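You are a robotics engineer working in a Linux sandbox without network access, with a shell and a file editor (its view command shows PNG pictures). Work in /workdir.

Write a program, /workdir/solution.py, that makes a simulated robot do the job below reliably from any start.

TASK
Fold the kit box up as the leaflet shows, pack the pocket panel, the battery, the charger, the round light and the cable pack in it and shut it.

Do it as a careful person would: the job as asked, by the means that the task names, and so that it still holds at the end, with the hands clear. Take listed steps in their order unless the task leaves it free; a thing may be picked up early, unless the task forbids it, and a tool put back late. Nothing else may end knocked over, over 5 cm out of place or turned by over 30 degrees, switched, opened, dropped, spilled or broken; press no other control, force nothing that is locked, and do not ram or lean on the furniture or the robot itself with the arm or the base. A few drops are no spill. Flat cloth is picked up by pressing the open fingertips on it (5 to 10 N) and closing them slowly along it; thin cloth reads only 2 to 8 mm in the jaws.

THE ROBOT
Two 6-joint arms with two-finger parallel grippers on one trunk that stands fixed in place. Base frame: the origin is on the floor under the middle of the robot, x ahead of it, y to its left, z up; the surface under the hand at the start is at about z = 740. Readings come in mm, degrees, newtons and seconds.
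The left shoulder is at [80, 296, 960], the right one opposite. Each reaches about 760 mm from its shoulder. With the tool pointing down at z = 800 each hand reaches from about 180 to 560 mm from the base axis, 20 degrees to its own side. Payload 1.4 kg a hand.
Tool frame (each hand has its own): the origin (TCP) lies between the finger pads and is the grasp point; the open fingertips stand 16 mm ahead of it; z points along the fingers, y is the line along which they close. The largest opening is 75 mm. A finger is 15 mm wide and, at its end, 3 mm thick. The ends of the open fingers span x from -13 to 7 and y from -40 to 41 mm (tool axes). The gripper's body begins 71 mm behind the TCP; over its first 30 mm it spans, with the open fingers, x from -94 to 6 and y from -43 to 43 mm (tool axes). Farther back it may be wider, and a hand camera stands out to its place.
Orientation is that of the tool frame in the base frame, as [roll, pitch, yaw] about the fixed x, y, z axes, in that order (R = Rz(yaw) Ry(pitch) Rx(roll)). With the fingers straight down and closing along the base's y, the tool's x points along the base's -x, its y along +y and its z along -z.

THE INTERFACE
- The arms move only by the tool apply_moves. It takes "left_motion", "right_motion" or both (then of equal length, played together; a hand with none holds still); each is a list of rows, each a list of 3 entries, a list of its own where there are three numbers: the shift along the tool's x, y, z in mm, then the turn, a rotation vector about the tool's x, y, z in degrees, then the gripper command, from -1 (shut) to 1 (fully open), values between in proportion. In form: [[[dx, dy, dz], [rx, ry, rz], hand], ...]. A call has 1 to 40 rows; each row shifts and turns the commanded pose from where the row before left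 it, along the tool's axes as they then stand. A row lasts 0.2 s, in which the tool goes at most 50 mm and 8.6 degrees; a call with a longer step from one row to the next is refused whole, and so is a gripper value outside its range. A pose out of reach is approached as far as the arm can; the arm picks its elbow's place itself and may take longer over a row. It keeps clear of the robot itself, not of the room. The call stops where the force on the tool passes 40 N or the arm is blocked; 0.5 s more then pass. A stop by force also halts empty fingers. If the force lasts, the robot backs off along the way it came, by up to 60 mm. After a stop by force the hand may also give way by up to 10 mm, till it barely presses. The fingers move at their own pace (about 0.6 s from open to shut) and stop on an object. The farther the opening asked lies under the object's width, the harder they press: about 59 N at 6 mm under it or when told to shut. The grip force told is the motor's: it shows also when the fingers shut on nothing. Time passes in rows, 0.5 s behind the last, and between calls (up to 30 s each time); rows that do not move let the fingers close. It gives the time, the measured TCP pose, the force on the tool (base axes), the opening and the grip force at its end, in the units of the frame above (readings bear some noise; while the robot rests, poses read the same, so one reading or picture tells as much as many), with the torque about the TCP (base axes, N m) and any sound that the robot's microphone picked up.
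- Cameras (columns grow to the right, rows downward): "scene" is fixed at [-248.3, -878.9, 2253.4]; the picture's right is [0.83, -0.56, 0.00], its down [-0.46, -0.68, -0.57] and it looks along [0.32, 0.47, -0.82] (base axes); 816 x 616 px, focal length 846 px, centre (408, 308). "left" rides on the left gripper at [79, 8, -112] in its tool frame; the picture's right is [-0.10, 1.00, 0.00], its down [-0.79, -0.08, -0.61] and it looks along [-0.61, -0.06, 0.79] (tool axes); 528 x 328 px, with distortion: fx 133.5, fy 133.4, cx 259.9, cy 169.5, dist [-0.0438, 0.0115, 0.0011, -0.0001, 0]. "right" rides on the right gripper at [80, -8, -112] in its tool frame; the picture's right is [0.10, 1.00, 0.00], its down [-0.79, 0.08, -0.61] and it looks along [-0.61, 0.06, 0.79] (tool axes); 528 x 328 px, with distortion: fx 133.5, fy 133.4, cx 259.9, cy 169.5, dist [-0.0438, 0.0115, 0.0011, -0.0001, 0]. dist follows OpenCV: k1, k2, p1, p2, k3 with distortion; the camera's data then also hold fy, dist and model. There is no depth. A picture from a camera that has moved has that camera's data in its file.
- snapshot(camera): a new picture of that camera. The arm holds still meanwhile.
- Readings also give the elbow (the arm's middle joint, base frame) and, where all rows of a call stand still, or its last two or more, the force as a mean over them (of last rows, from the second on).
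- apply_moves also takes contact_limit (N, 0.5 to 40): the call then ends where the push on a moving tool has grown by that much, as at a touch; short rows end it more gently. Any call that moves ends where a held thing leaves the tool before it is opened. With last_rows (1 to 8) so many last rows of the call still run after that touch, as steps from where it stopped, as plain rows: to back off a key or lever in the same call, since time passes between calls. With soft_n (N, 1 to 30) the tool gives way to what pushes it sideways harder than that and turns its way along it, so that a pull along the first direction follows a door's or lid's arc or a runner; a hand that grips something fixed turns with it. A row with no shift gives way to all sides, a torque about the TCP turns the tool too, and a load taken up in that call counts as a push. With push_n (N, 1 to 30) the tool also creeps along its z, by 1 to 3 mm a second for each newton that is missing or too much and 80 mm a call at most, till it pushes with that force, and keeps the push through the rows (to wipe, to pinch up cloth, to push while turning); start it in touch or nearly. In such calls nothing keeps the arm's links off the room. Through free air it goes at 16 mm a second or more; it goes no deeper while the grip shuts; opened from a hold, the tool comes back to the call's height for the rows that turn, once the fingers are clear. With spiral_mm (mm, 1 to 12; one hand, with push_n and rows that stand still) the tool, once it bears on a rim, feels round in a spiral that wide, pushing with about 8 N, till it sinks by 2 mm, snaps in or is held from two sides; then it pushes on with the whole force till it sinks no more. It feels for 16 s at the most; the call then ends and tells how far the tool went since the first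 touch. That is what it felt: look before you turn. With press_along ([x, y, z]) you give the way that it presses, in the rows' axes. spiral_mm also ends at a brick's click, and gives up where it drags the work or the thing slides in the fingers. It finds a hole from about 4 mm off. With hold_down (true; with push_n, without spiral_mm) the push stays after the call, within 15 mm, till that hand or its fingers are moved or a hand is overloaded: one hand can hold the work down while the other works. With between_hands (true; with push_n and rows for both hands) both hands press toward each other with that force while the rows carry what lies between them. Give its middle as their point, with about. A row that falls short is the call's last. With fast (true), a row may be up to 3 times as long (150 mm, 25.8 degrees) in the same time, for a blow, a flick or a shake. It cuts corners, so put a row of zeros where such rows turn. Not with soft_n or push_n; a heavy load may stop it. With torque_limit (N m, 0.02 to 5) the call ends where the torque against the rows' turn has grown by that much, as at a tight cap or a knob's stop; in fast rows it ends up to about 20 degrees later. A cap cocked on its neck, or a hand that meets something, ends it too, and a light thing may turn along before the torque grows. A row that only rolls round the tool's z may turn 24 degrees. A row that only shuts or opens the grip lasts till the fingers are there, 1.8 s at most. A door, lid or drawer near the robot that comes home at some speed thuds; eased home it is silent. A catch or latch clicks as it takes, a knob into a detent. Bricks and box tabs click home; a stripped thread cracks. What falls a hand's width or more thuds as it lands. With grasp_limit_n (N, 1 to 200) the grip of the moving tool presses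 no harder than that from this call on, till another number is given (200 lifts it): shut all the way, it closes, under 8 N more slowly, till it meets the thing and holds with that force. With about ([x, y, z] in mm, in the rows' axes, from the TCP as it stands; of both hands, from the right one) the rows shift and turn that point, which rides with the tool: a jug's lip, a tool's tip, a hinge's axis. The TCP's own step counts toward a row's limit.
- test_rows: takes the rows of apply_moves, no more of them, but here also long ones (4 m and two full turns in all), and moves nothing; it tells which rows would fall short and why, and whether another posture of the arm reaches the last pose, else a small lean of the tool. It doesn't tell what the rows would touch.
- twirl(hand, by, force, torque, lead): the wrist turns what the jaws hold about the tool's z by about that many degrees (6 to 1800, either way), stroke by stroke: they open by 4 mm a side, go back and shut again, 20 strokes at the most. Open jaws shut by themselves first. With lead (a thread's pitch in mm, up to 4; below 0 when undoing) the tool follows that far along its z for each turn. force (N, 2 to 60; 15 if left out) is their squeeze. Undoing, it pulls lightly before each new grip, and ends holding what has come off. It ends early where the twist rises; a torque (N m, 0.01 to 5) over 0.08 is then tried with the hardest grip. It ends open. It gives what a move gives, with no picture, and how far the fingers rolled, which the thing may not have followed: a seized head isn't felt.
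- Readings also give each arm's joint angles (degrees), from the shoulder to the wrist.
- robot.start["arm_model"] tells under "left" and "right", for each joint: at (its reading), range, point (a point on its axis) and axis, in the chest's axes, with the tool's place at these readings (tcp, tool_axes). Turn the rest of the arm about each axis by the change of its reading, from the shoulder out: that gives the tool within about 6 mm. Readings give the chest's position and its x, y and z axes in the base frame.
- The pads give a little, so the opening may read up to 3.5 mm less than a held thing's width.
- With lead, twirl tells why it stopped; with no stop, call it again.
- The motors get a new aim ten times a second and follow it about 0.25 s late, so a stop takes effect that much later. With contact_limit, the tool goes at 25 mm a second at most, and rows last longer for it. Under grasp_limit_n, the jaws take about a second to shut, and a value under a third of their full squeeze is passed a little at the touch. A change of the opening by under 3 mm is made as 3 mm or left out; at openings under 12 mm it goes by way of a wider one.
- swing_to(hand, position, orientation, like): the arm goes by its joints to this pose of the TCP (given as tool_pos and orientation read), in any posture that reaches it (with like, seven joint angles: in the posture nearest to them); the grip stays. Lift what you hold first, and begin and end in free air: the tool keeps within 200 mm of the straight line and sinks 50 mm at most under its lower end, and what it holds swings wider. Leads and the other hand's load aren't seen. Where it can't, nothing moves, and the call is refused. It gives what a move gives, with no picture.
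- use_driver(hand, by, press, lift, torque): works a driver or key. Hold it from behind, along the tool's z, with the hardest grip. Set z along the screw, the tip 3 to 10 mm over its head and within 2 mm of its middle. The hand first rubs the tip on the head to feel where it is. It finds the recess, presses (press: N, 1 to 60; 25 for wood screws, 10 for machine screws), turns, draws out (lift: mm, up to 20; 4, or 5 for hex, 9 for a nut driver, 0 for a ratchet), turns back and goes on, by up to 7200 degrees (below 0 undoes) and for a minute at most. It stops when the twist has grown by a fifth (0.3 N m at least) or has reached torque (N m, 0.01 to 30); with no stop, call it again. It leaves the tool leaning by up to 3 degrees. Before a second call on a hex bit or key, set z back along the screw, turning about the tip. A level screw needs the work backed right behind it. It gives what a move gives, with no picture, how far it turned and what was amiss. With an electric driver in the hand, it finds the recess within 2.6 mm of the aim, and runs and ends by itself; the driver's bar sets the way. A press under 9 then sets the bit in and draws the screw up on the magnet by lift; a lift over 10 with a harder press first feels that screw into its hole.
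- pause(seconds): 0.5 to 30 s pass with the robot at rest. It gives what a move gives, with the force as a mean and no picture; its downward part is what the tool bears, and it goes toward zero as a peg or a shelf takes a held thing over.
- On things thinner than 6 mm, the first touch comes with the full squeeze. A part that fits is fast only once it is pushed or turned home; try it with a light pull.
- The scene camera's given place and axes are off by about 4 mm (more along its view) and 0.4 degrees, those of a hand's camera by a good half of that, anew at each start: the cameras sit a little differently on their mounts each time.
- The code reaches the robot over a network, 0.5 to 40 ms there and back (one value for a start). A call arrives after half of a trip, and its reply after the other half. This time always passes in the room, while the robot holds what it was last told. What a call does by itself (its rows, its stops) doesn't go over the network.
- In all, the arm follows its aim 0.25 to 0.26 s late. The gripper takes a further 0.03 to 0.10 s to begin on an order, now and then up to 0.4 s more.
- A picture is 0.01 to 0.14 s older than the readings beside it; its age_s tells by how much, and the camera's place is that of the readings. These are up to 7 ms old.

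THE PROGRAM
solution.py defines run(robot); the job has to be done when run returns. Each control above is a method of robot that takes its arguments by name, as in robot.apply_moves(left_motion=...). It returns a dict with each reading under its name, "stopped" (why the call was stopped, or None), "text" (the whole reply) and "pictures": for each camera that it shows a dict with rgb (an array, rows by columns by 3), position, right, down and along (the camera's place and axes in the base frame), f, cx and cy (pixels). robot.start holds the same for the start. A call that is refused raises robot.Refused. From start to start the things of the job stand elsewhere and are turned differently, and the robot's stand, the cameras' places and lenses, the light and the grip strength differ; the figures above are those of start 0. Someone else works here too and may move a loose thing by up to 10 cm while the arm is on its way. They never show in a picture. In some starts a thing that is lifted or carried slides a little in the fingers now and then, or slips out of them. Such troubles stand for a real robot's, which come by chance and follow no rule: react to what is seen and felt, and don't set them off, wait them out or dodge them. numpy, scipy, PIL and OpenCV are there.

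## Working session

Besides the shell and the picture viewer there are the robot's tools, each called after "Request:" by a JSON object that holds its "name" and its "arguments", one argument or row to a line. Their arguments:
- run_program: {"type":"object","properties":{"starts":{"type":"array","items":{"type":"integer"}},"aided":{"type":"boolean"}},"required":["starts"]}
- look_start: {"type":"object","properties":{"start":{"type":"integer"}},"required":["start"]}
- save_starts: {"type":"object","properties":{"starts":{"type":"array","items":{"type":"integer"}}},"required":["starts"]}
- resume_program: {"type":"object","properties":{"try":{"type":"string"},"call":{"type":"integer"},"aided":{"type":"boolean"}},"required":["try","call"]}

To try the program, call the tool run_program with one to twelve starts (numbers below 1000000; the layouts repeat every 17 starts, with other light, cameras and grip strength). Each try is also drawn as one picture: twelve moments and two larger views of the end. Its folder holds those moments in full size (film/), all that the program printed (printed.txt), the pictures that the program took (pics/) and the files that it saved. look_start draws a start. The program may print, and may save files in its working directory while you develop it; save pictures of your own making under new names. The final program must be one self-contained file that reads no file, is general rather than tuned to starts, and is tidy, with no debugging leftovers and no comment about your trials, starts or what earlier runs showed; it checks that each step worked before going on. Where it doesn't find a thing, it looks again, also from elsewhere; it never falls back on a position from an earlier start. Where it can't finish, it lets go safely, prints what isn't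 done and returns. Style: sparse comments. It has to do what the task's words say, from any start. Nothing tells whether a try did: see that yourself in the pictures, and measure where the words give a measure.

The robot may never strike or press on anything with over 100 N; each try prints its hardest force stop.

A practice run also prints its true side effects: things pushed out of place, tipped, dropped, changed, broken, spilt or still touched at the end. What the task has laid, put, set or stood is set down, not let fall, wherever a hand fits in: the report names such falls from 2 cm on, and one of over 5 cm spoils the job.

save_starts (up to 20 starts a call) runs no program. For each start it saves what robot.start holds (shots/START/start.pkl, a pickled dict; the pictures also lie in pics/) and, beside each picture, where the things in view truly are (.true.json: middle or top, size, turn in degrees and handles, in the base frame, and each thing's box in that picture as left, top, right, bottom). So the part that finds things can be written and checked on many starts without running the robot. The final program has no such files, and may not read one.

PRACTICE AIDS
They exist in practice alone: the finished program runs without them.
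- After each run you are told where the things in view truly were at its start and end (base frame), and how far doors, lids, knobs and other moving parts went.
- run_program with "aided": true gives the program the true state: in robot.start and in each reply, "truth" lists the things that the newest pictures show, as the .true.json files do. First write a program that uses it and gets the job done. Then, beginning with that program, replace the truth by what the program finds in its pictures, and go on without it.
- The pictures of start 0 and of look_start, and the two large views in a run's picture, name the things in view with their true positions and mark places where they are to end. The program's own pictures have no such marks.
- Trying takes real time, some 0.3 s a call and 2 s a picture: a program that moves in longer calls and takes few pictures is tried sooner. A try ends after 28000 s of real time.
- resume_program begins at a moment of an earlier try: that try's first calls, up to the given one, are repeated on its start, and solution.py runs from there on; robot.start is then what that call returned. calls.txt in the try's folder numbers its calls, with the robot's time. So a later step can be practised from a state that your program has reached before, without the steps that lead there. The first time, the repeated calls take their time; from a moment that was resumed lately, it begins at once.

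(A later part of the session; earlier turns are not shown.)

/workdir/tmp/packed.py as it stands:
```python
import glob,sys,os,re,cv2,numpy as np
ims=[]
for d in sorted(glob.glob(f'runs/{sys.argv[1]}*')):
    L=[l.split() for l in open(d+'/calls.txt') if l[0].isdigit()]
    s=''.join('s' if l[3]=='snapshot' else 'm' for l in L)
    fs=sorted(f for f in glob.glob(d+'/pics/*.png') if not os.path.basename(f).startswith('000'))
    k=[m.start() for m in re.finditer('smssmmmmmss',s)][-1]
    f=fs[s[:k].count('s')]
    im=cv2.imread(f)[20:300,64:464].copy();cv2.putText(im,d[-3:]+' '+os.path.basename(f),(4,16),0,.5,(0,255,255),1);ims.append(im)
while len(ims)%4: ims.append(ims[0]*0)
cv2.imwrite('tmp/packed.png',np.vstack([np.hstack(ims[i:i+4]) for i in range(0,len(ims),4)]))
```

Request:
{"name": "run_program", "arguments": {
  "starts": [310,311,312,313,314,315,316,322,324,326]
}}

```text
start 310: the program ran to its end; ended at 951 s after 367 calls; force stops 0; side effects: none; picture: runs/108_start310/film.png
truly, at the start (base frame, mm): kit box middle [428.0, -20.0, 741.0], turned -172.0 degrees; pocket panel middle [430.0, -478.0, 748.0], turned -140.0 degrees; kit box inside top [428.0, -22.0, 743.0], turned -172.0 degrees; battery middle [280.0, -438.0, 749.0], turned -90.0 degrees; charger middle [295.0, 359.0, 749.0], turned -55.0 degrees; round light middle [485.0, 368.0, 749.0], turned 6.0 degrees; cable pack middle [512.0, 265.0, 749.0], turned 176.0 degrees; kit box right back ear middle [318.0, -155.0, 741.0], turned to 0.0 degrees (shut 90.0, open 0.0); kit box right lid wing middle [346.0, -269.0, 741.0], turned to 0.0 degrees (shut 90.0, open 0.0); kit box back wall middle [445.0, -137.0, 741.0], turned to -0.0 degrees (shut 90.0, open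 0.0); kit box lid middle [462.0, -249.0, 741.0], turned to 0.0 degrees (shut 90.0, open 0.0); kit box right side middle [301.0, -39.0, 741.0], turned to 0.0 degrees (shut 90.0, open 0.0); kit box right front ear middle [284.0, 77.0, 741.0], turned to -0.0 degrees (shut 90.0, open 0.0); kit box inner wall middle [402.0, 156.0, 741.0], turned to -0.0 degrees (shut 90.0, open 0.0); kit box wall top middle [406.0, 127.0, 741.0], turned to -0.0 degrees (shut 90.0, open 0.0); kit box front wall middle [410.0, 97.0, 741.0], turned to -0.0 degrees (shut 90.0, open 0.0)
truly, at the end (base frame, mm): kit box middle [377.0, -7.0, 741.0], turned -172.0 degrees; kit box inside top [378.0, -8.0, 743.0], turned -172.0 degrees; kit box right back ear middle [318.0, -104.0, 768.0], turned to 89.5 degrees (shut 90.0, open 0.0); kit box back wall middle [391.0, -98.0, 768.0], turned to 87.6 degrees (shut 90.0, open 0.0); kit box wall top middle [365.0, 81.0, 795.0], turned to 90.3 degrees (shut 90.0, open 0.0); kit box front wall middle [364.0, 84.0, 768.0], turned to 89.5 degrees (shut 90.0, open 0.0); kit box inner wall middle [365.0, 77.0, 768.0], turned to 88.9 degrees (shut 90.0, open 0.0); kit box lid flap middle [366.0, 73.0, 773.0], turned to 87.4 degrees (shut 90.0, open 0.0); kit box right lid wing middle [283.0, -24.0, 774.0], turned to 92.0 degrees (shut 90.0, open 0.0); kit box right side middle [277.0, -21.0, 768.0], turned to 89.7 degrees (shut 90.0, open 0.0); kit box lid middle [378.0, -14.0, 795.0], turned to 92.3 degrees (shut 90.0, open 0.0)
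truly, parts that move: kit box right back ear turns from 90 (shut) to 0 (open) degrees: 0 at the start, -44.4 to 159.7 on the way, 89.5 at the end; kit box right lid wing turns from 90 (shut) to 0 (open) degrees: 0 at the start, 0 to 156 on the way, 92 at the end; kit box back wall turns from 90 (shut) to 0 (open) degrees: -0 at the start, -0.4 to 90.6 on the way, 87.6 at the end; kit box lid turns from 90 (shut) to 0 (open) degrees: 0 at the start, -0.2 to 92.3 on the way, 92.3 at the end; kit box right side turns from 90 (shut) to 0 (open) degrees: 0 at the start, 0 to 150.9 on the way, 89.7 at the end; kit box right front ear turns from 90 (shut) to 0 (open) degrees: -0 at the start, -44.5 to 149.9 on the way, 89.6 at the end; kit box inner wall turns from 90 (shut) to 0 (open) degrees: -0 at the start, -0 to 109.9 on the way, 88.9 at the end; kit box wall top turns from 90 (shut) to 0 (open) degrees: -0 at the start, -0.4 to 98.1 on the way, 90.3 at the end
Trying again, as an arm was held up on its way.
The box is folded, packed and shut.

start 311: the program ran to its end; ended at 969 s after 378 calls; force stops 0; side effects: none; picture: runs/108_start311/film.png
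truly, at the start (base frame, mm): kit box middle [312.0, -6.0, 741.0], turned -177.0 degrees; pocket panel middle [521.0, -407.0, 748.0], turned -94.0 degrees; kit box inside top [312.0, -8.0, 743.0], turned -177.0 degrees; battery middle [522.0, -518.0, 749.0], turned -165.0 degrees; charger middle [213.0, 313.0, 749.0], turned -4.0 degrees; round light middle [395.0, 323.0, 749.0], turned -27.0 degrees; cable pack middle [290.0, 366.0, 749.0], turned -3.0 degrees; kit box front wall middle [306.0, 112.0, 741.0], turned to -0.0 degrees (shut 90.0, open 0.0); kit box wall top middle [305.0, 142.0, 741.0], turned to -0.0 degrees (shut 90.0, open 0.0); kit box back wall middle [318.0, -124.0, 741.0], turned to -0.0 degrees (shut 90.0, open 0.0); kit box inner wall middle [303.0, 171.0, 741.0], turned to -0.0 degrees (shut 90.0, open 0.0); kit box lid middle [323.0, -237.0, 741.0], turned to 0.0 degrees (shut 90.0, open 0.0); kit box left back ear middle [445.0, -118.0, 741.0], turned to 0.0 degrees (shut 90.0, open 0.0); kit box left lid wing middle [441.0, -235.0, 741.0], turned to 0.0 degrees (shut 90.0, open 0.0); kit box left front ear middle [434.0, 117.0, 741.0], turned to -0.0 degrees (shut 90.0, open 0.0); kit box right front ear middle [178.0, 105.0, 741.0], turned to -0.0 degrees (shut 90.0, open 0.0)
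truly, at the end (base frame, mm): kit box middle [336.0, 7.0, 741.0], turned 180.0 degrees; kit box inside top [336.0, 5.0, 743.0], turned 180.0 degrees; kit box wall top middle [337.0, 95.0, 795.0], turned to 90.5 degrees (shut 90.0, open 0.0); kit box front wall middle [337.0, 99.0, 768.0], turned to 89.5 degrees (shut 90.0, open 0.0); kit box inner wall middle [337.0, 91.0, 768.0], turned to 88.7 degrees (shut 90.0, open 0.0); kit box lid flap middle [337.0, 87.0, 771.0], turned to 86.9 degrees (shut 90.0, open 0.0); kit box back wall middle [336.0, -86.0, 768.0], turned to 87.6 degrees (shut 90.0, open 0.0); kit box lid middle [336.0, 0.0, 794.0], turned to 92.8 degrees (shut 90.0, open 0.0); leaflet middle [588.0, -87.0, 873.0], turned -91.0 degrees
truly, parts that move: kit box front wall turns from 90 (shut) to 0 (open) degrees: -0 at the start, -2.6 to 90.5 on the way, 89.5 at the end; kit box wall top turns from 90 (shut) to 0 (open) degrees: -0 at the start, -0.1 to 98 on the way, 90.5 at the end; kit box back wall turns from 90 (shut) to 0 (open) degrees: -0 at the start, -0.9 to 90.6 on the way, 87.6 at the end; kit box inner wall turns from 90 (shut) to 0 (open) degrees: -0 at the start, -0 to 110 on the way, 88.7 at the end; kit box lid turns from 90 (shut) to 0 (open) degrees: 0 at the start, -0.1 to 92.8 on the way, 92.8 at the end; kit box left back ear turns from 90 (shut) to 0 (open) degrees: 0 at the start, -27.7 to 159.6 on the way, 94.4 at the end; kit box left lid wing turns from 90 (shut) to 0 (open) degrees: 0 at the start, 0 to 155.2 on the way, 91.5 at the end; kit box left front ear turns from 90 (shut) to 0 (open) degrees: -0 at the start, -27.7 to 149.4 on the way, 89.6 at the end
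Trying again, as the finger slipped over the edge.
The box is folded, packed and shut.

start 312: the program ran to its end; ended at 885 s after 350 calls; force stops 0; side effects: none; picture: runs/108_start312/film.png
truly, at the start (base frame, mm): kit box middle [327.0, -120.0, 741.0], turned -2.0 degrees; pocket panel middle [537.0, -484.0, 748.0], turned -35.0 degrees; kit box inside top [327.0, -119.0, 743.0], turned -2.0 degrees; battery middle [361.0, -492.0, 749.0], turned -75.0 degrees; charger middle [435.0, 366.0, 749.0], turned 145.0 degrees; round light middle [265.0, 299.0, 749.0], turned -45.0 degrees; cable pack middle [332.0, 369.0, 749.0], turned -83.0 degrees; kit box lid middle [333.0, 111.0, 741.0], turned to 0.0 degrees (shut 90.0, open 0.0); kit box left lid wing middle [216.0, 118.0, 741.0], turned to 0.0 degrees (shut 90.0, open 0.0); kit box lid flap middle [336.0, 219.0, 741.0], turned to 0.0 degrees (shut 90.0, open 0.0); kit box back wall middle [330.0, -2.0, 741.0], turned to -0.0 degrees (shut 90.0, open 0.0); kit box right lid wing middle [451.0, 111.0, 741.0], turned to 0.0 degrees (shut 90.0, open 0.0); kit box left back ear middle [202.0, 1.0, 741.0], turned to 0.0 degrees (shut 90.0, open 0.0); kit box right back ear middle [458.0, -6.0, 741.0], turned to 0.0 degrees (shut 90.0, open 0.0); kit box inner wall middle [322.0, -298.0, 741.0], turned to -0.0 degrees (shut 90.0, open 0.0); kit box left side middle [199.0, -117.0, 741.0], turned to 0.0 degrees (shut 90.0, open 0.0)
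truly, at the end (base frame, mm): kit box inside top [367.0, -6.0, 743.0], turned -9.0 degrees; kit box wall top middle [353.0, -95.0, 794.0], turned to 91.1 degrees (shut 90.0, open 0.0); kit box front wall middle [353.0, -98.0, 768.0], turned to 89.5 degrees (shut 90.0, open 0.0); kit box left back ear middle [308.0, 91.0, 768.0], turned to 89.9 degrees (shut 90.0, open 0.0); kit box inner wall middle [354.0, -91.0, 768.0], turned to 88.2 degrees (shut 90.0, open 0.0); kit box lid flap middle [354.0, -87.0, 771.0], turned to 87.0 degrees (shut 90.0, open 0.0); kit box back wall middle [380.0, 84.0, 768.0], turned to 87.7 degrees (shut 90.0, open 0.0); kit box left lid wing middle [272.0, 11.0, 773.0], turned to 92.1 degrees (shut 90.0, open 0.0); kit box lid middle [367.0, 0.0, 794.0], turned to 92.7 degrees (shut 90.0, open 0.0); kit box left side middle [266.0, 8.0, 768.0], turned to 89.6 degrees (shut 90.0, open 0.0)
truly, parts that move: kit box lid turns from 90 (shut) to 0 (open) degrees: 0 at the start, -0.1 to 92.7 on the way, 92.7 at the end; kit box left lid wing turns from 90 (shut) to 0 (open) degrees: 0 at the start, 0 to 155.6 on the way, 92.1 at the end; kit box lid flap turns from 90 (shut) to 0 (open) degrees: 0 at the start, -17 to 114.6 on the way, 87 at the end; kit box back wall turns from 90 (shut) to 0 (open) degrees: -0 at the start, -0.8 to 90.6 on the way, 87.7 at the end; kit box right lid wing turns from 90 (shut) to 0 (open) degrees: 0 at the start, 0 to 155.9 on the way, 92.5 at the end; kit box left back ear turns from 90 (shut) to 0 (open) degrees: 0 at the start, -18.7 to 159.2 on the way, 89.9 at the end; kit box right back ear turns from 90 (shut) to 0 (open) degrees: 0 at the start, -25.4 to 158.2 on the way, 89.9 at the end; kit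 box inner wall turns from 90 (shut) to 0 (open) degrees: -0 at the start, -0 to 109.6 on the way, 88.2 at the end
The box is folded, packed and shut.

start 313: the program ran to its end; ended at 896 s after 354 calls; force stops 0; side effects: none; picture: runs/108_start313/film.png
truly, at the start (base frame, mm): kit box middle [473.0, 50.0, 741.0], turned 179.0 degrees; pocket panel middle [641.0, -399.0, 748.0], turned 122.0 degrees; kit box inside top [473.0, 48.0, 743.0], turned 179.0 degrees; battery middle [412.0, -360.0, 749.0], turned -60.0 degrees; charger middle [467.0, 505.0, 749.0], turned 126.0 degrees; round light middle [622.0, 303.0, 749.0], turned -10.0 degrees; cable pack middle [352.0, 330.0, 749.0], turned -107.0 degrees; kit box right front ear middle [348.0, 170.0, 741.0], turned to -0.0 degrees (shut 90.0, open 0.0); kit box wall top middle [477.0, 198.0, 741.0], turned to -0.0 degrees (shut 90.0, open 0.0); kit box inner wall middle [477.0, 227.0, 741.0], turned to -0.0 degrees (shut 90.0, open 0.0); kit box front wall middle [476.0, 168.0, 741.0], turned to -0.0 degrees (shut 90.0, open 0.0); kit box right side middle [345.0, 53.0, 741.0], turned to 0.0 degrees (shut 90.0, open 0.0); kit box lid flap middle [466.0, -290.0, 741.0], turned to 0.0 degrees (shut 90.0, open 0.0); kit box right back ear middle [343.0, -65.0, 741.0], turned to 0.0 degrees (shut 90.0, open 0.0); kit box left front ear middle [604.0, 164.0, 741.0], turned to -0.0 degrees (shut 90.0, open 0.0); kit box right lid wing middle [350.0, -182.0, 741.0], turned to 0.0 degrees (shut 90.0, open 0.0)
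truly, at the end (base frame, mm): kit box inside top [406.0, 13.0, 743.0], turned -172.0 degrees; kit box wall top middle [394.0, 102.0, 794.0], turned to 91.3 degrees (shut 90.0, open 0.0); kit box front wall middle [393.0, 105.0, 768.0], turned to 89.5 degrees (shut 90.0, open 0.0); kit box inner wall middle [394.0, 98.0, 768.0], turned to 88.0 degrees (shut 90.0, open 0.0); kit box lid flap middle [395.0, 94.0, 772.0], turned to 87.2 degrees (shut 90.0, open 0.0); kit box right back ear middle [347.0, -83.0, 768.0], turned to 89.5 degrees (shut 90.0, open 0.0); kit box back wall middle [419.0, -77.0, 768.0], turned to 87.6 degrees (shut 90.0, open 0.0); kit box lid middle [407.0, 7.0, 794.0], turned to 92.6 degrees (shut 90.0, open 0.0); kit box right lid wing middle [311.0, -3.0, 773.0], turned to 91.7 degrees (shut 90.0, open 0.0)
truly, parts that move: kit box right front ear turns from 90 (shut) to 0 (open) degrees: -0 at the start, -45.2 to 149.8 on the way, 89.6 at the end; kit box wall top turns from 90 (shut) to 0 (open) degrees: -0 at the start, -0.3 to 98 on the way, 91.3 at the end; kit box inner wall turns from 90 (shut) to 0 (open) degrees: -0 at the start, -0 to 109.7 on the way, 88 at the end; kit box front wall turns from 90 (shut) to 0 (open) degrees: -0 at the start, -0 to 90.5 on the way, 89.5 at the end; kit box right side turns from 90 (shut) to 0 (open) degrees: 0 at the start, 0 to 151.1 on the way, 90 at the end; kit box lid flap turns from 90 (shut) to 0 (open) degrees: 0 at the start, -14.2 to 115.8 on the way, 87.2 at the end; kit box right back ear turns from 90 (shut) to 0 (open) degrees: 0 at the start, -45.1 to 159 on the way, 89.5 at the end; kit box left front ear turns from 90 (shut) to 0 (open) degrees: -0 at the start, -52.8 to 149.4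 on the way, 89.6 at the end
The box is folded, packed and shut.

start 314: the program ran to its end; ended at 862 s after 333 calls; force stops 0; side effects: none; picture: runs/108_start314/film.png
truly, at the start (base frame, mm): kit box middle [371.0, 74.0, 741.0], turned 168.0 degrees; pocket panel middle [553.0, -254.0, 748.0], turned 26.0 degrees; kit box inside top [371.0, 72.0, 743.0], turned 168.0 degrees; battery middle [244.0, -333.0, 749.0], turned -162.0 degrees; charger middle [391.0, 332.0, 749.0], turned 163.0 degrees; round light middle [312.0, 352.0, 749.0], turned 153.0 degrees; cable pack middle [539.0, 414.0, 749.0], turned 32.0 degrees; kit box front wall middle [396.0, 189.0, 741.0], turned to -0.0 degrees (shut 90.0, open 0.0); kit box wall top middle [403.0, 218.0, 741.0], turned to -0.0 degrees (shut 90.0, open 0.0); kit box right front ear middle [271.0, 216.0, 741.0], turned to -0.0 degrees (shut 90.0, open 0.0); kit box inner wall middle [409.0, 247.0, 741.0], turned to -0.0 degrees (shut 90.0, open 0.0); kit box right side middle [246.0, 101.0, 741.0], turned to 0.0 degrees (shut 90.0, open 0.0); kit box lid flap middle [300.0, -258.0, 741.0], turned to 0.0 degrees (shut 90.0, open 0.0); kit box left front ear middle [521.0, 161.0, 741.0], turned to -0.0 degrees (shut 90.0, open 0.0); kit box left side middle [497.0, 47.0, 741.0], turned to 0.0 degrees (shut 90.0, open 0.0); kit box back wall middle [346.0, -42.0, 741.0], turned to -0.0 degrees (shut 90.0, open 0.0)
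truly, at the end (base frame, mm): kit box inside top [348.0, 26.0, 743.0], turned -164.0 degrees; kit box wall top middle [324.0, 113.0, 795.0], turned to 81.3 degrees (shut 90.0, open 0.0); kit box front wall middle [323.0, 116.0, 768.0], turned to 89.5 degrees (shut 90.0, open 0.0); kit box inner wall middle [325.0, 109.0, 769.0], turned to 97.8 degrees (shut 90.0, open 0.0); kit box lid flap middle [326.0, 105.0, 770.0], turned to 86.7 degrees (shut 90.0, open 0.0); kit box right back ear middle [302.0, -77.0, 768.0], turned to 89.5 degrees (shut 90.0, open 0.0); kit box back wall middle [373.0, -62.0, 768.0], turned to 87.7 degrees (shut 90.0, open 0.0); kit box lid middle [350.0, 21.0, 793.0], turned to 93.1 degrees (shut 90.0, open 0.0); kit box left side middle [446.0, 55.0, 768.0], turned to 89.5 degrees (shut 90.0, open 0.0)
truly, parts that move: kit box front wall turns from 90 (shut) to 0 (open) degrees: -0 at the start, -0 to 90.5 on the way, 89.5 at the end; kit box wall top turns from 90 (shut) to 0 (open) degrees: -0 at the start, -0 to 97.8 on the way, 81.3 at the end; kit box right front ear turns from 90 (shut) to 0 (open) degrees: -0 at the start, -29.9 to 149.8 on the way, 89.6 at the end; kit box inner wall turns from 90 (shut) to 0 (open) degrees: -0 at the start, -0 to 109.9 on the way, 97.8 at the end; kit box right side turns from 90 (shut) to 0 (open) degrees: 0 at the start, 0 to 147.4 on the way, 89.7 at the end; kit box lid flap turns from 90 (shut) to 0 (open) degrees: 0 at the start, -16.1 to 115 on the way, 86.7 at the end; kit box left front ear turns from 90 (shut) to 0 (open) degrees: -0 at the start, -38.8 to 149.8 on the way, 89.6 at the end; kit box left side turns from 90 (shut) to 0 (open) degrees: 0 at the start, 0 to 149.3 on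 the way, 89.5 at the end
The box is folded, packed and shut.

start 315: the program ran to its end; ended at 916 s after 348 calls; force stops 0; side effects: none; picture: runs/108_start315/film.png
truly, at the start (base frame, mm): kit box middle [510.0, 133.0, 741.0], turned -176.0 degrees; pocket panel middle [695.0, -396.0, 748.0], turned -93.0 degrees; kit box inside top [510.0, 131.0, 743.0], turned -176.0 degrees; battery middle [415.0, -338.0, 749.0], turned 56.0 degrees; charger middle [569.0, 448.0, 749.0], turned -167.0 degrees; round light middle [387.0, 381.0, 749.0], turned 154.0 degrees; cable pack middle [665.0, 337.0, 749.0], turned -94.0 degrees; kit box right front ear middle [373.0, 241.0, 741.0], turned to -0.0 degrees (shut 90.0, open 0.0); kit box right back ear middle [391.0, 6.0, 741.0], turned to 0.0 degrees (shut 90.0, open 0.0); kit box right side middle [382.0, 123.0, 741.0], turned to 0.0 degrees (shut 90.0, open 0.0); kit box right lid wing middle [410.0, -110.0, 741.0], turned to 0.0 degrees (shut 90.0, open 0.0); kit box front wall middle [501.0, 251.0, 741.0], turned to -0.0 degrees (shut 90.0, open 0.0); kit box wall top middle [499.0, 281.0, 741.0], turned to -0.0 degrees (shut 90.0, open 0.0); kit box inner wall middle [497.0, 310.0, 741.0], turned to -0.0 degrees (shut 90.0, open 0.0); kit box back wall middle [518.0, 15.0, 741.0], turned to -0.0 degrees (shut 90.0, open 0.0); kit box lid middle [527.0, -98.0, 741.0], turned to 0.0 degrees (shut 90.0, open 0.0)
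truly, at the end (base frame, mm): kit box inside top [383.0, -11.0, 743.0], turned -164.0 degrees; kit box right back ear middle [338.0, -114.0, 768.0], turned to 89.5 degrees (shut 90.0, open 0.0); kit box back wall middle [408.0, -98.0, 768.0], turned to 87.6 degrees (shut 90.0, open 0.0); kit box wall top middle [358.0, 76.0, 794.0], turned to 92.5 degrees (shut 90.0, open 0.0); kit box front wall middle [357.0, 79.0, 768.0], turned to 89.5 degrees (shut 90.0, open 0.0); kit box inner wall middle [359.0, 72.0, 768.0], turned to 86.7 degrees (shut 90.0, open 0.0); kit box lid flap middle [360.0, 68.0, 772.0], turned to 87.2 degrees (shut 90.0, open 0.0); kit box right lid wing middle [290.0, -40.0, 773.0], turned to 88.5 degrees (shut 90.0, open 0.0); kit box right side middle [285.0, -38.0, 768.0], turned to 89.9 degrees (shut 90.0, open 0.0); kit box lid middle [384.0, -16.0, 794.0], turned to 92.5 degrees (shut 90.0, open 0.0)
truly, parts that move: kit box right front ear turns from 90 (shut) to 0 (open) degrees: -0 at the start, -20.7 to 149.7 on the way, 89.6 at the end; kit box right back ear turns from 90 (shut) to 0 (open) degrees: 0 at the start, -41.9 to 159.3 on the way, 89.5 at the end; kit box right side turns from 90 (shut) to 0 (open) degrees: 0 at the start, 0 to 150.1 on the way, 89.9 at the end; kit box right lid wing turns from 90 (shut) to 0 (open) degrees: 0 at the start, 0 to 155.9 on the way, 88.5 at the end; kit box front wall turns from 90 (shut) to 0 (open) degrees: -0 at the start, -0.3 to 90.5 on the way, 89.5 at the end; kit box wall top turns from 90 (shut) to 0 (open) degrees: -0 at the start, -0.1 to 98.1 on the way, 92.5 at the end; kit box inner wall turns from 90 (shut) to 0 (open) degrees: -0 at the start, -0 to 110.4 on the way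, 86.7 at the end; kit box back wall turns from 90 (shut) to 0 (open) degrees: -0 at the start, -1.3 to 90.6 on the way, 87.6 at the end
The box is folded, packed and shut.

start 316: the program ran to its end; ended at 900 s after 370 calls; force stops 0; side effects: none; picture: runs/108_start316/film.png
truly, at the start (base frame, mm): kit box middle [369.0, -11.0, 741.0], turned -167.0 degrees; pocket panel middle [444.0, -465.0, 748.0], turned 156.0 degrees; kit box inside top [369.0, -13.0, 743.0], turned -167.0 degrees; battery middle [269.0, -525.0, 749.0], turned 149.0 degrees; charger middle [210.0, 394.0, 749.0], turned 18.0 degrees; round light middle [394.0, 300.0, 749.0], turned -176.0 degrees; cable pack middle [274.0, 253.0, 749.0], turned -124.0 degrees; kit box wall top middle [335.0, 133.0, 741.0], turned to -0.0 degrees (shut 90.0, open 0.0); kit box front wall middle [342.0, 104.0, 741.0], turned to -0.0 degrees (shut 90.0, open 0.0); kit box inner wall middle [328.0, 161.0, 741.0], turned to -0.0 degrees (shut 90.0, open 0.0); kit box right front ear middle [217.0, 73.0, 741.0], turned to -0.0 degrees (shut 90.0, open 0.0); kit box left front ear middle [466.0, 132.0, 741.0], turned to -0.0 degrees (shut 90.0, open 0.0); kit box right side middle [244.0, -41.0, 741.0], turned to 0.0 degrees (shut 90.0, open 0.0); kit box lid flap middle [448.0, -342.0, 741.0], turned to 0.0 degrees (shut 90.0, open 0.0); kit box left side middle [494.0, 18.0, 741.0], turned to 0.0 degrees (shut 90.0, open 0.0); kit box right lid wing middle [309.0, -267.0, 741.0], turned to 0.0 degrees (shut 90.0, open 0.0)
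truly, at the end (base frame, mm): kit box middle [378.0, 26.0, 741.0], turned -172.0 degrees; kit box inside top [378.0, 24.0, 743.0], turned -172.0 degrees; kit box wall top middle [365.0, 113.0, 794.0], turned to 92.2 degrees (shut 90.0, open 0.0); kit box front wall middle [365.0, 116.0, 768.0], turned to 89.5 degrees (shut 90.0, open 0.0); kit box inner wall middle [366.0, 109.0, 768.0], turned to 87.0 degrees (shut 90.0, open 0.0); kit box lid flap middle [366.0, 105.0, 770.0], turned to 86.7 degrees (shut 90.0, open 0.0); kit box right back ear middle [319.0, -72.0, 768.0], turned to 89.5 degrees (shut 90.0, open 0.0); kit box back wall middle [391.0, -66.0, 768.0], turned to 87.7 degrees (shut 90.0, open 0.0); kit box lid middle [379.0, 19.0, 793.0], turned to 93.0 degrees (shut 90.0, open 0.0); kit box right side middle [277.0, 11.0, 768.0], turned to 90.1 degrees (shut 90.0, open 0.0); kit box right lid wing middle [283.0, 8.0, 773.0], turned to 91.9 degrees (shut 90.0, open 0.0)
truly, parts that move: kit box wall top turns from 90 (shut) to 0 (open) degrees: -0 at the start, -0.2 to 97.9 on the way, 92.2 at the end; kit box front wall turns from 90 (shut) to 0 (open) degrees: -0 at the start, -2.5 to 90.5 on the way, 89.5 at the end; kit box inner wall turns from 90 (shut) to 0 (open) degrees: -0 at the start, -0 to 109.6 on the way, 87 at the end; kit box right front ear turns from 90 (shut) to 0 (open) degrees: -0 at the start, -41.2 to 149.4 on the way, 89.6 at the end; kit box left front ear turns from 90 (shut) to 0 (open) degrees: -0 at the start, -52.8 to 149.5 on the way, 89.6 at the end; kit box right side turns from 90 (shut) to 0 (open) degrees: 0 at the start, 0 to 150 on the way, 90.1 at the end; kit box lid flap turns from 90 (shut) to 0 (open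) degrees: 0 at the start, -17.1 to 115.9 on the way, 86.7 at the end; kit box left side turns from 90 (shut) to 0 (open) degrees: 0 at the start, 0 to 153.1 on the way, 89.8 at the end
Trying again, as an arm was held up on its way.
The box is folded, packed and shut.

start 322: the program ran to its end; ended at 871 s after 338 calls; force stops 0; side effects: none; picture: runs/108_start322/film.png
truly, at the start (base frame, mm): kit box middle [407.0, -53.0, 741.0], turned -178.0 degrees; pocket panel middle [635.0, -478.0, 748.0], turned 166.0 degrees; kit box inside top [407.0, -55.0, 743.0], turned -178.0 degrees; battery middle [439.0, -460.0, 749.0], turned 153.0 degrees; charger middle [588.0, 388.0, 749.0], turned 43.0 degrees; round light middle [572.0, 290.0, 749.0], turned -117.0 degrees; cable pack middle [468.0, 235.0, 749.0], turned 63.0 degrees; kit box right back ear middle [283.0, -175.0, 741.0], turned to 0.0 degrees (shut 90.0, open 0.0); kit box back wall middle [411.0, -172.0, 741.0], turned to -0.0 degrees (shut 90.0, open 0.0); kit box right lid wing middle [297.0, -292.0, 741.0], turned to 0.0 degrees (shut 90.0, open 0.0); kit box lid middle [414.0, -285.0, 741.0], turned to 0.0 degrees (shut 90.0, open 0.0); kit box right front ear middle [276.0, 60.0, 741.0], turned to -0.0 degrees (shut 90.0, open 0.0); kit box inner wall middle [402.0, 124.0, 741.0], turned to -0.0 degrees (shut 90.0, open 0.0); kit box right side middle [279.0, -57.0, 741.0], turned to 0.0 degrees (shut 90.0, open 0.0); kit box wall top middle [403.0, 95.0, 741.0], turned to -0.0 degrees (shut 90.0, open 0.0); kit box front wall middle [404.0, 65.0, 741.0], turned to -0.0 degrees (shut 90.0, open 0.0)
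truly, at the end (base frame, mm): kit box middle [381.0, 35.0, 741.0], turned -170.0 degrees; kit box inside top [381.0, 33.0, 743.0], turned -170.0 degrees; kit box wall top middle [366.0, 122.0, 794.0], turned to 91.3 degrees (shut 90.0, open 0.0); kit box front wall middle [365.0, 125.0, 768.0], turned to 89.5 degrees (shut 90.0, open 0.0); kit box inner wall middle [366.0, 118.0, 768.0], turned to 88.0 degrees (shut 90.0, open 0.0); kit box lid flap middle [367.0, 114.0, 768.0], turned to 86.2 degrees (shut 90.0, open 0.0); kit box right back ear middle [325.0, -65.0, 768.0], turned to 89.5 degrees (shut 90.0, open 0.0); kit box back wall middle [397.0, -56.0, 768.0], turned to 87.7 degrees (shut 90.0, open 0.0); kit box lid middle [382.0, 28.0, 792.0], turned to 93.6 degrees (shut 90.0, open 0.0); kit box right side middle [281.0, 17.0, 768.0], turned to 89.9 degrees (shut 90.0, open 0.0); kit box right lid wing middle [286.0, 14.0, 772.0], turned to 91.3 degrees (shut 90.0, open 0.0); kit box left side middle [481.0, 52.0, 768.0], turned to 89.8 degrees (shut 90.0, open 0.0)
truly, parts that move: kit box right back ear turns from 90 (shut) to 0 (open) degrees: 0 at the start, -42.4 to 160.2 on the way, 89.5 at the end; kit box back wall turns from 90 (shut) to 0 (open) degrees: -0 at the start, -0.2 to 90.6 on the way, 87.7 at the end; kit box right lid wing turns from 90 (shut) to 0 (open) degrees: 0 at the start, 0 to 155 on the way, 91.3 at the end; kit box lid turns from 90 (shut) to 0 (open) degrees: 0 at the start, -0.2 to 93.6 on the way, 93.6 at the end; kit box right front ear turns from 90 (shut) to 0 (open) degrees: -0 at the start, -20.8 to 149.6 on the way, 89.6 at the end; kit box inner wall turns from 90 (shut) to 0 (open) degrees: -0 at the start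, -0 to 111.3 on the way, 88 at the end; kit box right side turns from 90 (shut) to 0 (open) degrees: 0 at the start, 0 to 150.3 on the way, 89.9 at the end; kit box wall top turns from 90 (shut) to 0 (open) degrees: -0 at the start, -0.3 to 97.9 on the way, 91.3 at the end
The box is folded, packed and shut.

start 324: the program ran to its end; ended at 970 s after 380 calls; force stops 0; side effects: none; picture: runs/108_start324/film.png
truly, at the start (base frame, mm): kit box middle [459.0, 45.0, 741.0], turned 162.0 degrees; pocket panel middle [685.0, -296.0, 748.0], turned -27.0 degrees; kit box inside top [459.0, 43.0, 743.0], turned 162.0 degrees; battery middle [478.0, -503.0, 749.0], turned 75.0 degrees; charger middle [672.0, 298.0, 749.0], turned 32.0 degrees; round light middle [517.0, 392.0, 749.0], turned 165.0 degrees; cable pack middle [565.0, 468.0, 749.0], turned 86.0 degrees; kit box right front ear middle [375.0, 197.0, 741.0], turned to -0.0 degrees (shut 90.0, open 0.0); kit box right side middle [338.0, 85.0, 741.0], turned to 0.0 degrees (shut 90.0, open 0.0); kit box front wall middle [497.0, 157.0, 741.0], turned to -0.0 degrees (shut 90.0, open 0.0); kit box wall top middle [506.0, 186.0, 741.0], turned to -0.0 degrees (shut 90.0, open 0.0); kit box inner wall middle [515.0, 213.0, 741.0], turned to -0.0 degrees (shut 90.0, open 0.0); kit box lid flap middle [352.0, -278.0, 741.0], turned to 0.0 degrees (shut 90.0, open 0.0); kit box right back ear middle [301.0, -26.0, 741.0], turned to 0.0 degrees (shut 90.0, open 0.0); kit box back wall middle [422.0, -67.0, 741.0], turned to -0.0 degrees (shut 90.0, open 0.0); kit box left front ear middle [618.0, 116.0, 741.0], turned to -0.0 degrees (shut 90.0, open 0.0)
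truly, at the end (base frame, mm): kit box inside top [365.0, -39.0, 743.0], turned -171.0 degrees; kit box right back ear middle [308.0, -136.0, 768.0], turned to 89.5 degrees (shut 90.0, open 0.0); kit box back wall middle [380.0, -129.0, 768.0], turned to 87.6 degrees (shut 90.0, open 0.0); kit box wall top middle [351.0, 50.0, 795.0], turned to 84.4 degrees (shut 90.0, open 0.0); kit box front wall middle [350.0, 53.0, 768.0], turned to 89.5 degrees (shut 90.0, open 0.0); kit box right lid wing middle [270.0, -56.0, 773.0], turned to 91.7 degrees (shut 90.0, open 0.0); kit box inner wall middle [352.0, 46.0, 769.0], turned to 94.8 degrees (shut 90.0, open 0.0); kit box lid middle [366.0, -44.0, 794.0], turned to 92.6 degrees (shut 90.0, open 0.0); kit box right side middle [265.0, -54.0, 768.0], turned to 89.6 degrees (shut 90.0, open 0.0); kit box lid flap middle [352.0, 42.0, 771.0], turned to 87.1 degrees (shut 90.0, open 0.0)
truly, parts that move: kit box right front ear turns from 90 (shut) to 0 (open) degrees: -0 at the start, -47.5 to 149.5 on the way, 89.6 at the end; kit box right side turns from 90 (shut) to 0 (open) degrees: 0 at the start, 0 to 151.7 on the way, 89.6 at the end; kit box front wall turns from 90 (shut) to 0 (open) degrees: -0 at the start, -0.3 to 90.5 on the way, 89.5 at the end; kit box wall top turns from 90 (shut) to 0 (open) degrees: -0 at the start, -0.3 to 98 on the way, 84.4 at the end; kit box inner wall turns from 90 (shut) to 0 (open) degrees: -0 at the start, -0 to 108.3 on the way, 94.8 at the end; kit box lid flap turns from 90 (shut) to 0 (open) degrees: 0 at the start, -17 to 114.3 on the way, 87.1 at the end; kit box right back ear turns from 90 (shut) to 0 (open) degrees: 0 at the start, -47.5 to 159.7 on the way, 89.5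 at the end; kit box back wall turns from 90 (shut) to 0 (open) degrees: -0 at the start, -0.3 to 90.6 on the way, 87.6 at the end
Trying again, as an arm was held up on its way.
The box is folded, packed and shut.

start 326: the program ran to its end; ended at 855 s after 336 calls; force stops 0; side effects: none; picture: runs/108_start326/film.png
truly, at the start (base frame, mm): kit box middle [418.0, 99.0, 741.0], turned 176.0 degrees; pocket panel middle [614.0, -240.0, 748.0], turned 37.0 degrees; kit box inside top [418.0, 97.0, 743.0], turned 176.0 degrees; battery middle [360.0, -354.0, 749.0], turned -117.0 degrees; charger middle [642.0, 182.0, 749.0], turned -112.0 degrees; round light middle [500.0, 467.0, 749.0], turned 55.0 degrees; cable pack middle [312.0, 369.0, 749.0], turned -174.0 degrees; kit box right front ear middle [298.0, 225.0, 741.0], turned to -0.0 degrees (shut 90.0, open 0.0); kit box wall top middle [428.0, 246.0, 741.0], turned to -0.0 degrees (shut 90.0, open 0.0); kit box front wall middle [426.0, 217.0, 741.0], turned to -0.0 degrees (shut 90.0, open 0.0); kit box inner wall middle [430.0, 276.0, 741.0], turned to -0.0 degrees (shut 90.0, open 0.0); kit box right side middle [290.0, 107.0, 741.0], turned to 0.0 degrees (shut 90.0, open 0.0); kit box lid flap middle [395.0, -240.0, 741.0], turned to 0.0 degrees (shut 90.0, open 0.0); kit box left front ear middle [554.0, 207.0, 741.0], turned to -0.0 degrees (shut 90.0, open 0.0); kit box right back ear middle [282.0, -10.0, 741.0], turned to 0.0 degrees (shut 90.0, open 0.0); kit box left side middle [546.0, 90.0, 741.0], turned to 0.0 degrees (shut 90.0, open 0.0)
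truly, at the end (base frame, mm): kit box inside top [353.0, 67.0, 743.0], turned -165.0 degrees; kit box wall top middle [329.0, 154.0, 794.0], turned to 90.9 degrees (shut 90.0, open 0.0); kit box front wall middle [328.0, 157.0, 768.0], turned to 89.5 degrees (shut 90.0, open 0.0); kit box inner wall middle [330.0, 150.0, 768.0], turned to 88.3 degrees (shut 90.0, open 0.0); kit box lid flap middle [331.0, 146.0, 773.0], turned to 87.6 degrees (shut 90.0, open 0.0); kit box lid middle [354.0, 61.0, 795.0], turned to 92.1 degrees (shut 90.0, open 0.0); kit box left side middle [451.0, 95.0, 768.0], turned to 89.6 degrees (shut 90.0, open 0.0); kit box right lid wing middle [261.0, 39.0, 774.0], turned to 91.9 degrees (shut 90.0, open 0.0); kit box right side middle [255.0, 41.0, 768.0], turned to 89.8 degrees (shut 90.0, open 0.0); kit box right back ear middle [306.0, -36.0, 768.0], turned to 89.5 degrees (shut 90.0, open 0.0); kit box back wall middle [377.0, -21.0, 768.0], turned to 87.6 degrees (shut 90.0, open 0.0)
truly, parts that move: kit box right front ear turns from 90 (shut) to 0 (open) degrees: -0 at the start, -43.1 to 149.6 on the way, 89.6 at the end; kit box wall top turns from 90 (shut) to 0 (open) degrees: -0 at the start, -0.3 to 98 on the way, 90.9 at the end; kit box front wall turns from 90 (shut) to 0 (open) degrees: -0 at the start, -0.4 to 90.5 on the way, 89.5 at the end; kit box inner wall turns from 90 (shut) to 0 (open) degrees: -0 at the start, -0 to 111.1 on the way, 88.3 at the end; kit box right side turns from 90 (shut) to 0 (open) degrees: 0 at the start, 0 to 150.4 on the way, 89.8 at the end; kit box lid flap turns from 90 (shut) to 0 (open) degrees: 0 at the start, -15.9 to 115.3 on the way, 87.6 at the end; kit box left front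 ear turns from 90 (shut) to 0 (open) degrees: -0 at the start, -45.1 to 149.4 on the way, 89.6 at the end; kit box right back ear turns from 90 (shut) to 0 (open) degrees: 0 at the start, -43 to 159 on the way, 89.5 at the end
The box is folded, packed and shut.
```

```bash
cd /workdir; python3 tmp/packed.py 108; python3 - <<'E'
import glob,itertools
for d in sorted(glob.glob('runs/108*')):
    L=[l.split() for l in open(d+'/calls.txt') if l[0].isdigit()]
    s=''.join('m' if l[3]=='apply_moves' else 'p' if l[3]=='pause' else '.' for l in L)
    out=''.join((str(len(list(g))) if k=='m' else k*len(list(g))) for k,g in itertools.groupby(s))
    print(d[-3:],out[20:])
E
sed -n '/    def send/,$p' src/ctl.py | head -90; grep -n "def " src/ctl.py
```

```text
310 1..19..1..3...1..19..1..3p2..1..3p2..1..3p2..1..3p2..1..3p2..1..20..1..10..1..4p2..1..3...1..3p2..1..3...1..3p2..1..3...1..3p2..1.3...4.1.3p3...1..1..1..1..1..1..1.1.3...4.1.3...4.1.3...4.1.1.3...4.1..5..3..3..1...
311 1..19..1..3...1..3...1..19..1..3p2..1..3p2..1..3p2..1..3p2..1..3...1..3p2..1..21..1..7...1..10..1..3...1..4p2..1..3...1..3p2..1..3...1..3p2..1..3...1..3p2..1.3...4.1.3...4.1.3.3...4.1.3...4.1.3...4.1..5..3..3..1...
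312 1..19..1..3...1..19..1..3p2..1..3p2..1..3...1..3p2..1..3...1..3p2..1..21..1..10..1..4p2..1..3...1..3...1..3p2..1..3...1..3p2..1..3...1..3p2..1.3...4.1.3...4.1.3...4.1.3...4.1.3...4.1..5..3..3..1...
313 1..3...1..19..1..3...1..19..1..3p2..1..3p2..1..3p2..1..3...1..3p2..1..21..1..10..1..4p2..1..3...1..3p2..1..3...1..3p2..1..3...1..3p2..1.3.3...4.1.3...4.1.3...4.1.3...4.1.3...4.1..5..3..2..3..3..1...
314 1..19..1..3...1..19..1..3p2..1..3p2..1..3p2..1..3p2..1..26..1..11..1..4p2..1..3...1..3p2..1..3...1..3p2..1..3...1..3p2..1.3.3...4.1.3...4.1.3...4.1.3...4.1.3...4.1..5..3..3..1...
315 1..3...1..19..1..3...1..19..1..3p2..1..3p2..1..3...1..3p2..1..3...1..3p2..1..20..1..10..1..4p2..1..3p2..1..3...1..3p2..1..3...1..3p2..1.3.3...4.1.3...4.1.3...4.1.3...4.1.3.3...4.1..5..3..3..1...
316 1..19..1..19..1..3p2..1..3p2..1..3p2..1..3p2..1..3p2..1..21..1..10..1..3...1..4p2..1..3...1..3p2..1..3...1..3p2..1..3...1..3p2..1.3...4.1.3...4.1.3.3...4.1.3...4.1.3p3...1..1..1..1..1..1..1.1.3...4.1..5..3..3..1...
322 1..19..1..3...1..19..1..3p2..1..3p2..1..3p2..1..3p2..1..21..1..10..1..3...1..4p2..1..3...1..3p2..1..3...1..3p2..1..3...1..3p2..1.1.3.3...4.1.3...4.1.3...4.1.3...4.1.3...4.1..5..3..3..1...
324 1..19..1..3...1..3...1..19..1..3p2..1..3p2..1..3p2..1..3...1..3p2..1..20..1..10..1..4p2..1..3...1..3p2..1..3...1..3p2..1..3...1..3p2..1.3.3...4.1.3...4.1.3.3...4.1.3p3...1..1..1..1..1..1..1.1.3...4.1.3...4.1..5..3..3..1...
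326 1..19..1..3...1..20..1..3p2..1..3p2..1..3p2..1..3p2..1..25..1..10..1..4p2..1..3...1..3p2..1..3...1..3p2..1..3...1..3p2..1.3.3...4.1.3...4.1.1.1.3...4.1.3...4.1.3...4.1..5..3..3..1...
16:    def __init__(self, place, R, opening, force=(0, 0, 0), point=TIP):
20:    def pose(self):
23:    def but(self, **changes):
26:    def within(self, T):
29:    def raised(self, by):
32:    def toward(self, goal, t):
37:def stack(stations):
41:def postures(world, hand, station):
53:    def __init__(self, robot, world):
61:    def joints(self, hand):
65:    def commanded(self, hand):
68:    def pose(self, hand):
71:    def aim(self, hand):
77:    def miss(self, hand):
82:    def force(self, hand):
85:    def width(self, hand):
88:    def picture(self, camera):
92:    def wait(self, seconds):
96:    def play(self, tracks, free=False, **options):
128:    def move(self, paths, step=12.0, yielding=False, **options):
158:    def swing(self, routes, openings, pace):
```

View /workdir/tmp/packed.png

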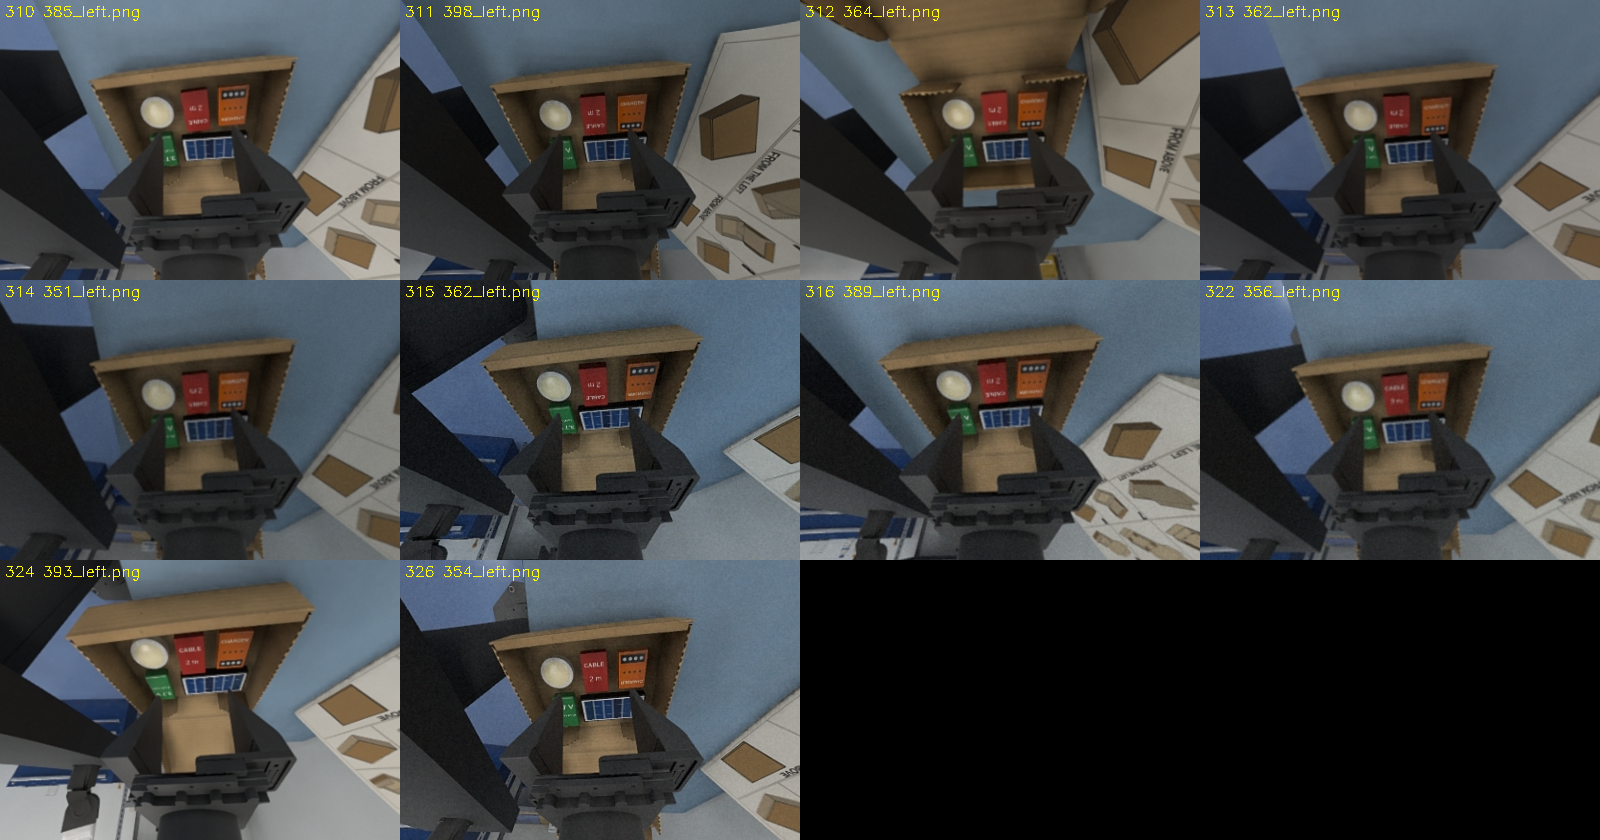

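```bash
cd /workdir && python3 - <<'E'
import glob,os,cv2,numpy as np
rows=[]
for n in (310,316,324):
    d=f'runs/108_start{n}'
    L=[l.split() for l in open(d+'/calls.txt') if l[0].isdigit()]
    s=''.join('s' if l[3]=='snapshot' else 'p' if l[3]=='pause' else 'm' for l in L)
    fs=sorted(f for f in glob.glob(d+'/pics/*.png') if not os.path.basename(f).startswith('000'))
    k=s.index('mmmpmmmsss');i=s[:k].count('s');print(n,[(l[0],l[1],l[3]) for l in L[k-1:k+4]])
    after=[f for f in fs[i:i+3] if 'scene' in f][0];before=[f for f in fs[:i] if 'scene' in f][-1]
    ims=[]
    for f in (before,after):
        im=cv2.imread(f)[80:540,120:660].copy();cv2.putText(im,f'{n} '+os.path.basename(f),(4,16),0,.5,(0,255,255),1);ims.append(im)
    rows.append(np.vstack(ims))
cv2.imwrite('tmp/drop.png',np.hstack(rows))
E
sed -n 96,127p src/ctl.py; cat runs/108_start31{0,6}/printed.txt; cmp solution.py runs/108_start326/solution.py && echo same
```

```text
310 [('259', '746.6', 'snapshot'), ('260', '749.1', 'apply_moves'), ('261', '753.6', 'apply_moves'), ('262', '757.3', 'apply_moves'), ('263', '758.8', 'pause')]
316 [('303', '787.6', 'snapshot'), ('304', '790.1', 'apply_moves'), ('305', '794.2', 'apply_moves'), ('306', '798.4', 'apply_moves'), ('307', '799.9', 'pause')]
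324 [('300', '827.9', 'snapshot'), ('301', '830.6', 'apply_moves'), ('302', '834.3', 'apply_moves'), ('303', '837.4', 'apply_moves'), ('304', '838.9', 'pause')]
    def play(self, tracks, free=False, **options):
        """tracks: for each hand, a commanded pose and an opening for each row. True if all rows ran."""
        count = len(next(iter(tracks.values())))
        size = int(np.ceil(count / np.ceil(count / 40)))
        for first in range(0, count, size):
            motions, self.rows_sent, before = {}, first, dict(self.command)
            for hand, track in tracks.items():
                rows = motions[hand + '_motion'] = []
                for T, opening in track[first:first + size]:
                    D, grip = inv(self.command[hand]) @ T, float(np.clip(opening / 37.5 - 1, -1, 1))
                    rows.append([D[:3, 3].tolist(), rotvec(D[:3, :3]).tolist(), grip])
                    self.command[hand], self.opening[hand] = T, float(opening)
                self.station[hand] = None
            try:
                self.reply = self.robot.apply_moves(**motions, **options)
            except self.robot.Refused as refusal:
                self.command = before
                print('!! refused', refusal)  # DEV
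                raise Failed('a move was refused') from refusal
            self.heard += self.reply.get('heard') or ''
            self.robot.log[-1][2]['cmd'] = dict(self.command)  # DEV
            short = [h for h in HANDS if any(key.startswith(h + ' hand out of reach') for key in self.reply)]
            if short or self.reply['stopped']:
                print('!!', self.robot.n, self.reply['stopped'], [v for k, v in self.reply.items() if 'out of reach' in k])  # DEV
                for hand in tracks if self.reply['stopped'] else short:
                    self.command[hand], self.settled[hand] = read_pose(self.reply, hand), 1
                return False
        for hand in tracks if free else ():
            self.settled[hand] = min(self.settled[hand] + 1, 8)
            self.command[hand] = between(self.command[hand], read_pose(self.reply, hand), 1 / self.settled[hand])
        return True

Trying again, as an arm was held up on its way.
The box is folded, packed and shut.
Trying again, as an arm was held up on its way.
The box is folded, packed and shut.
same
```

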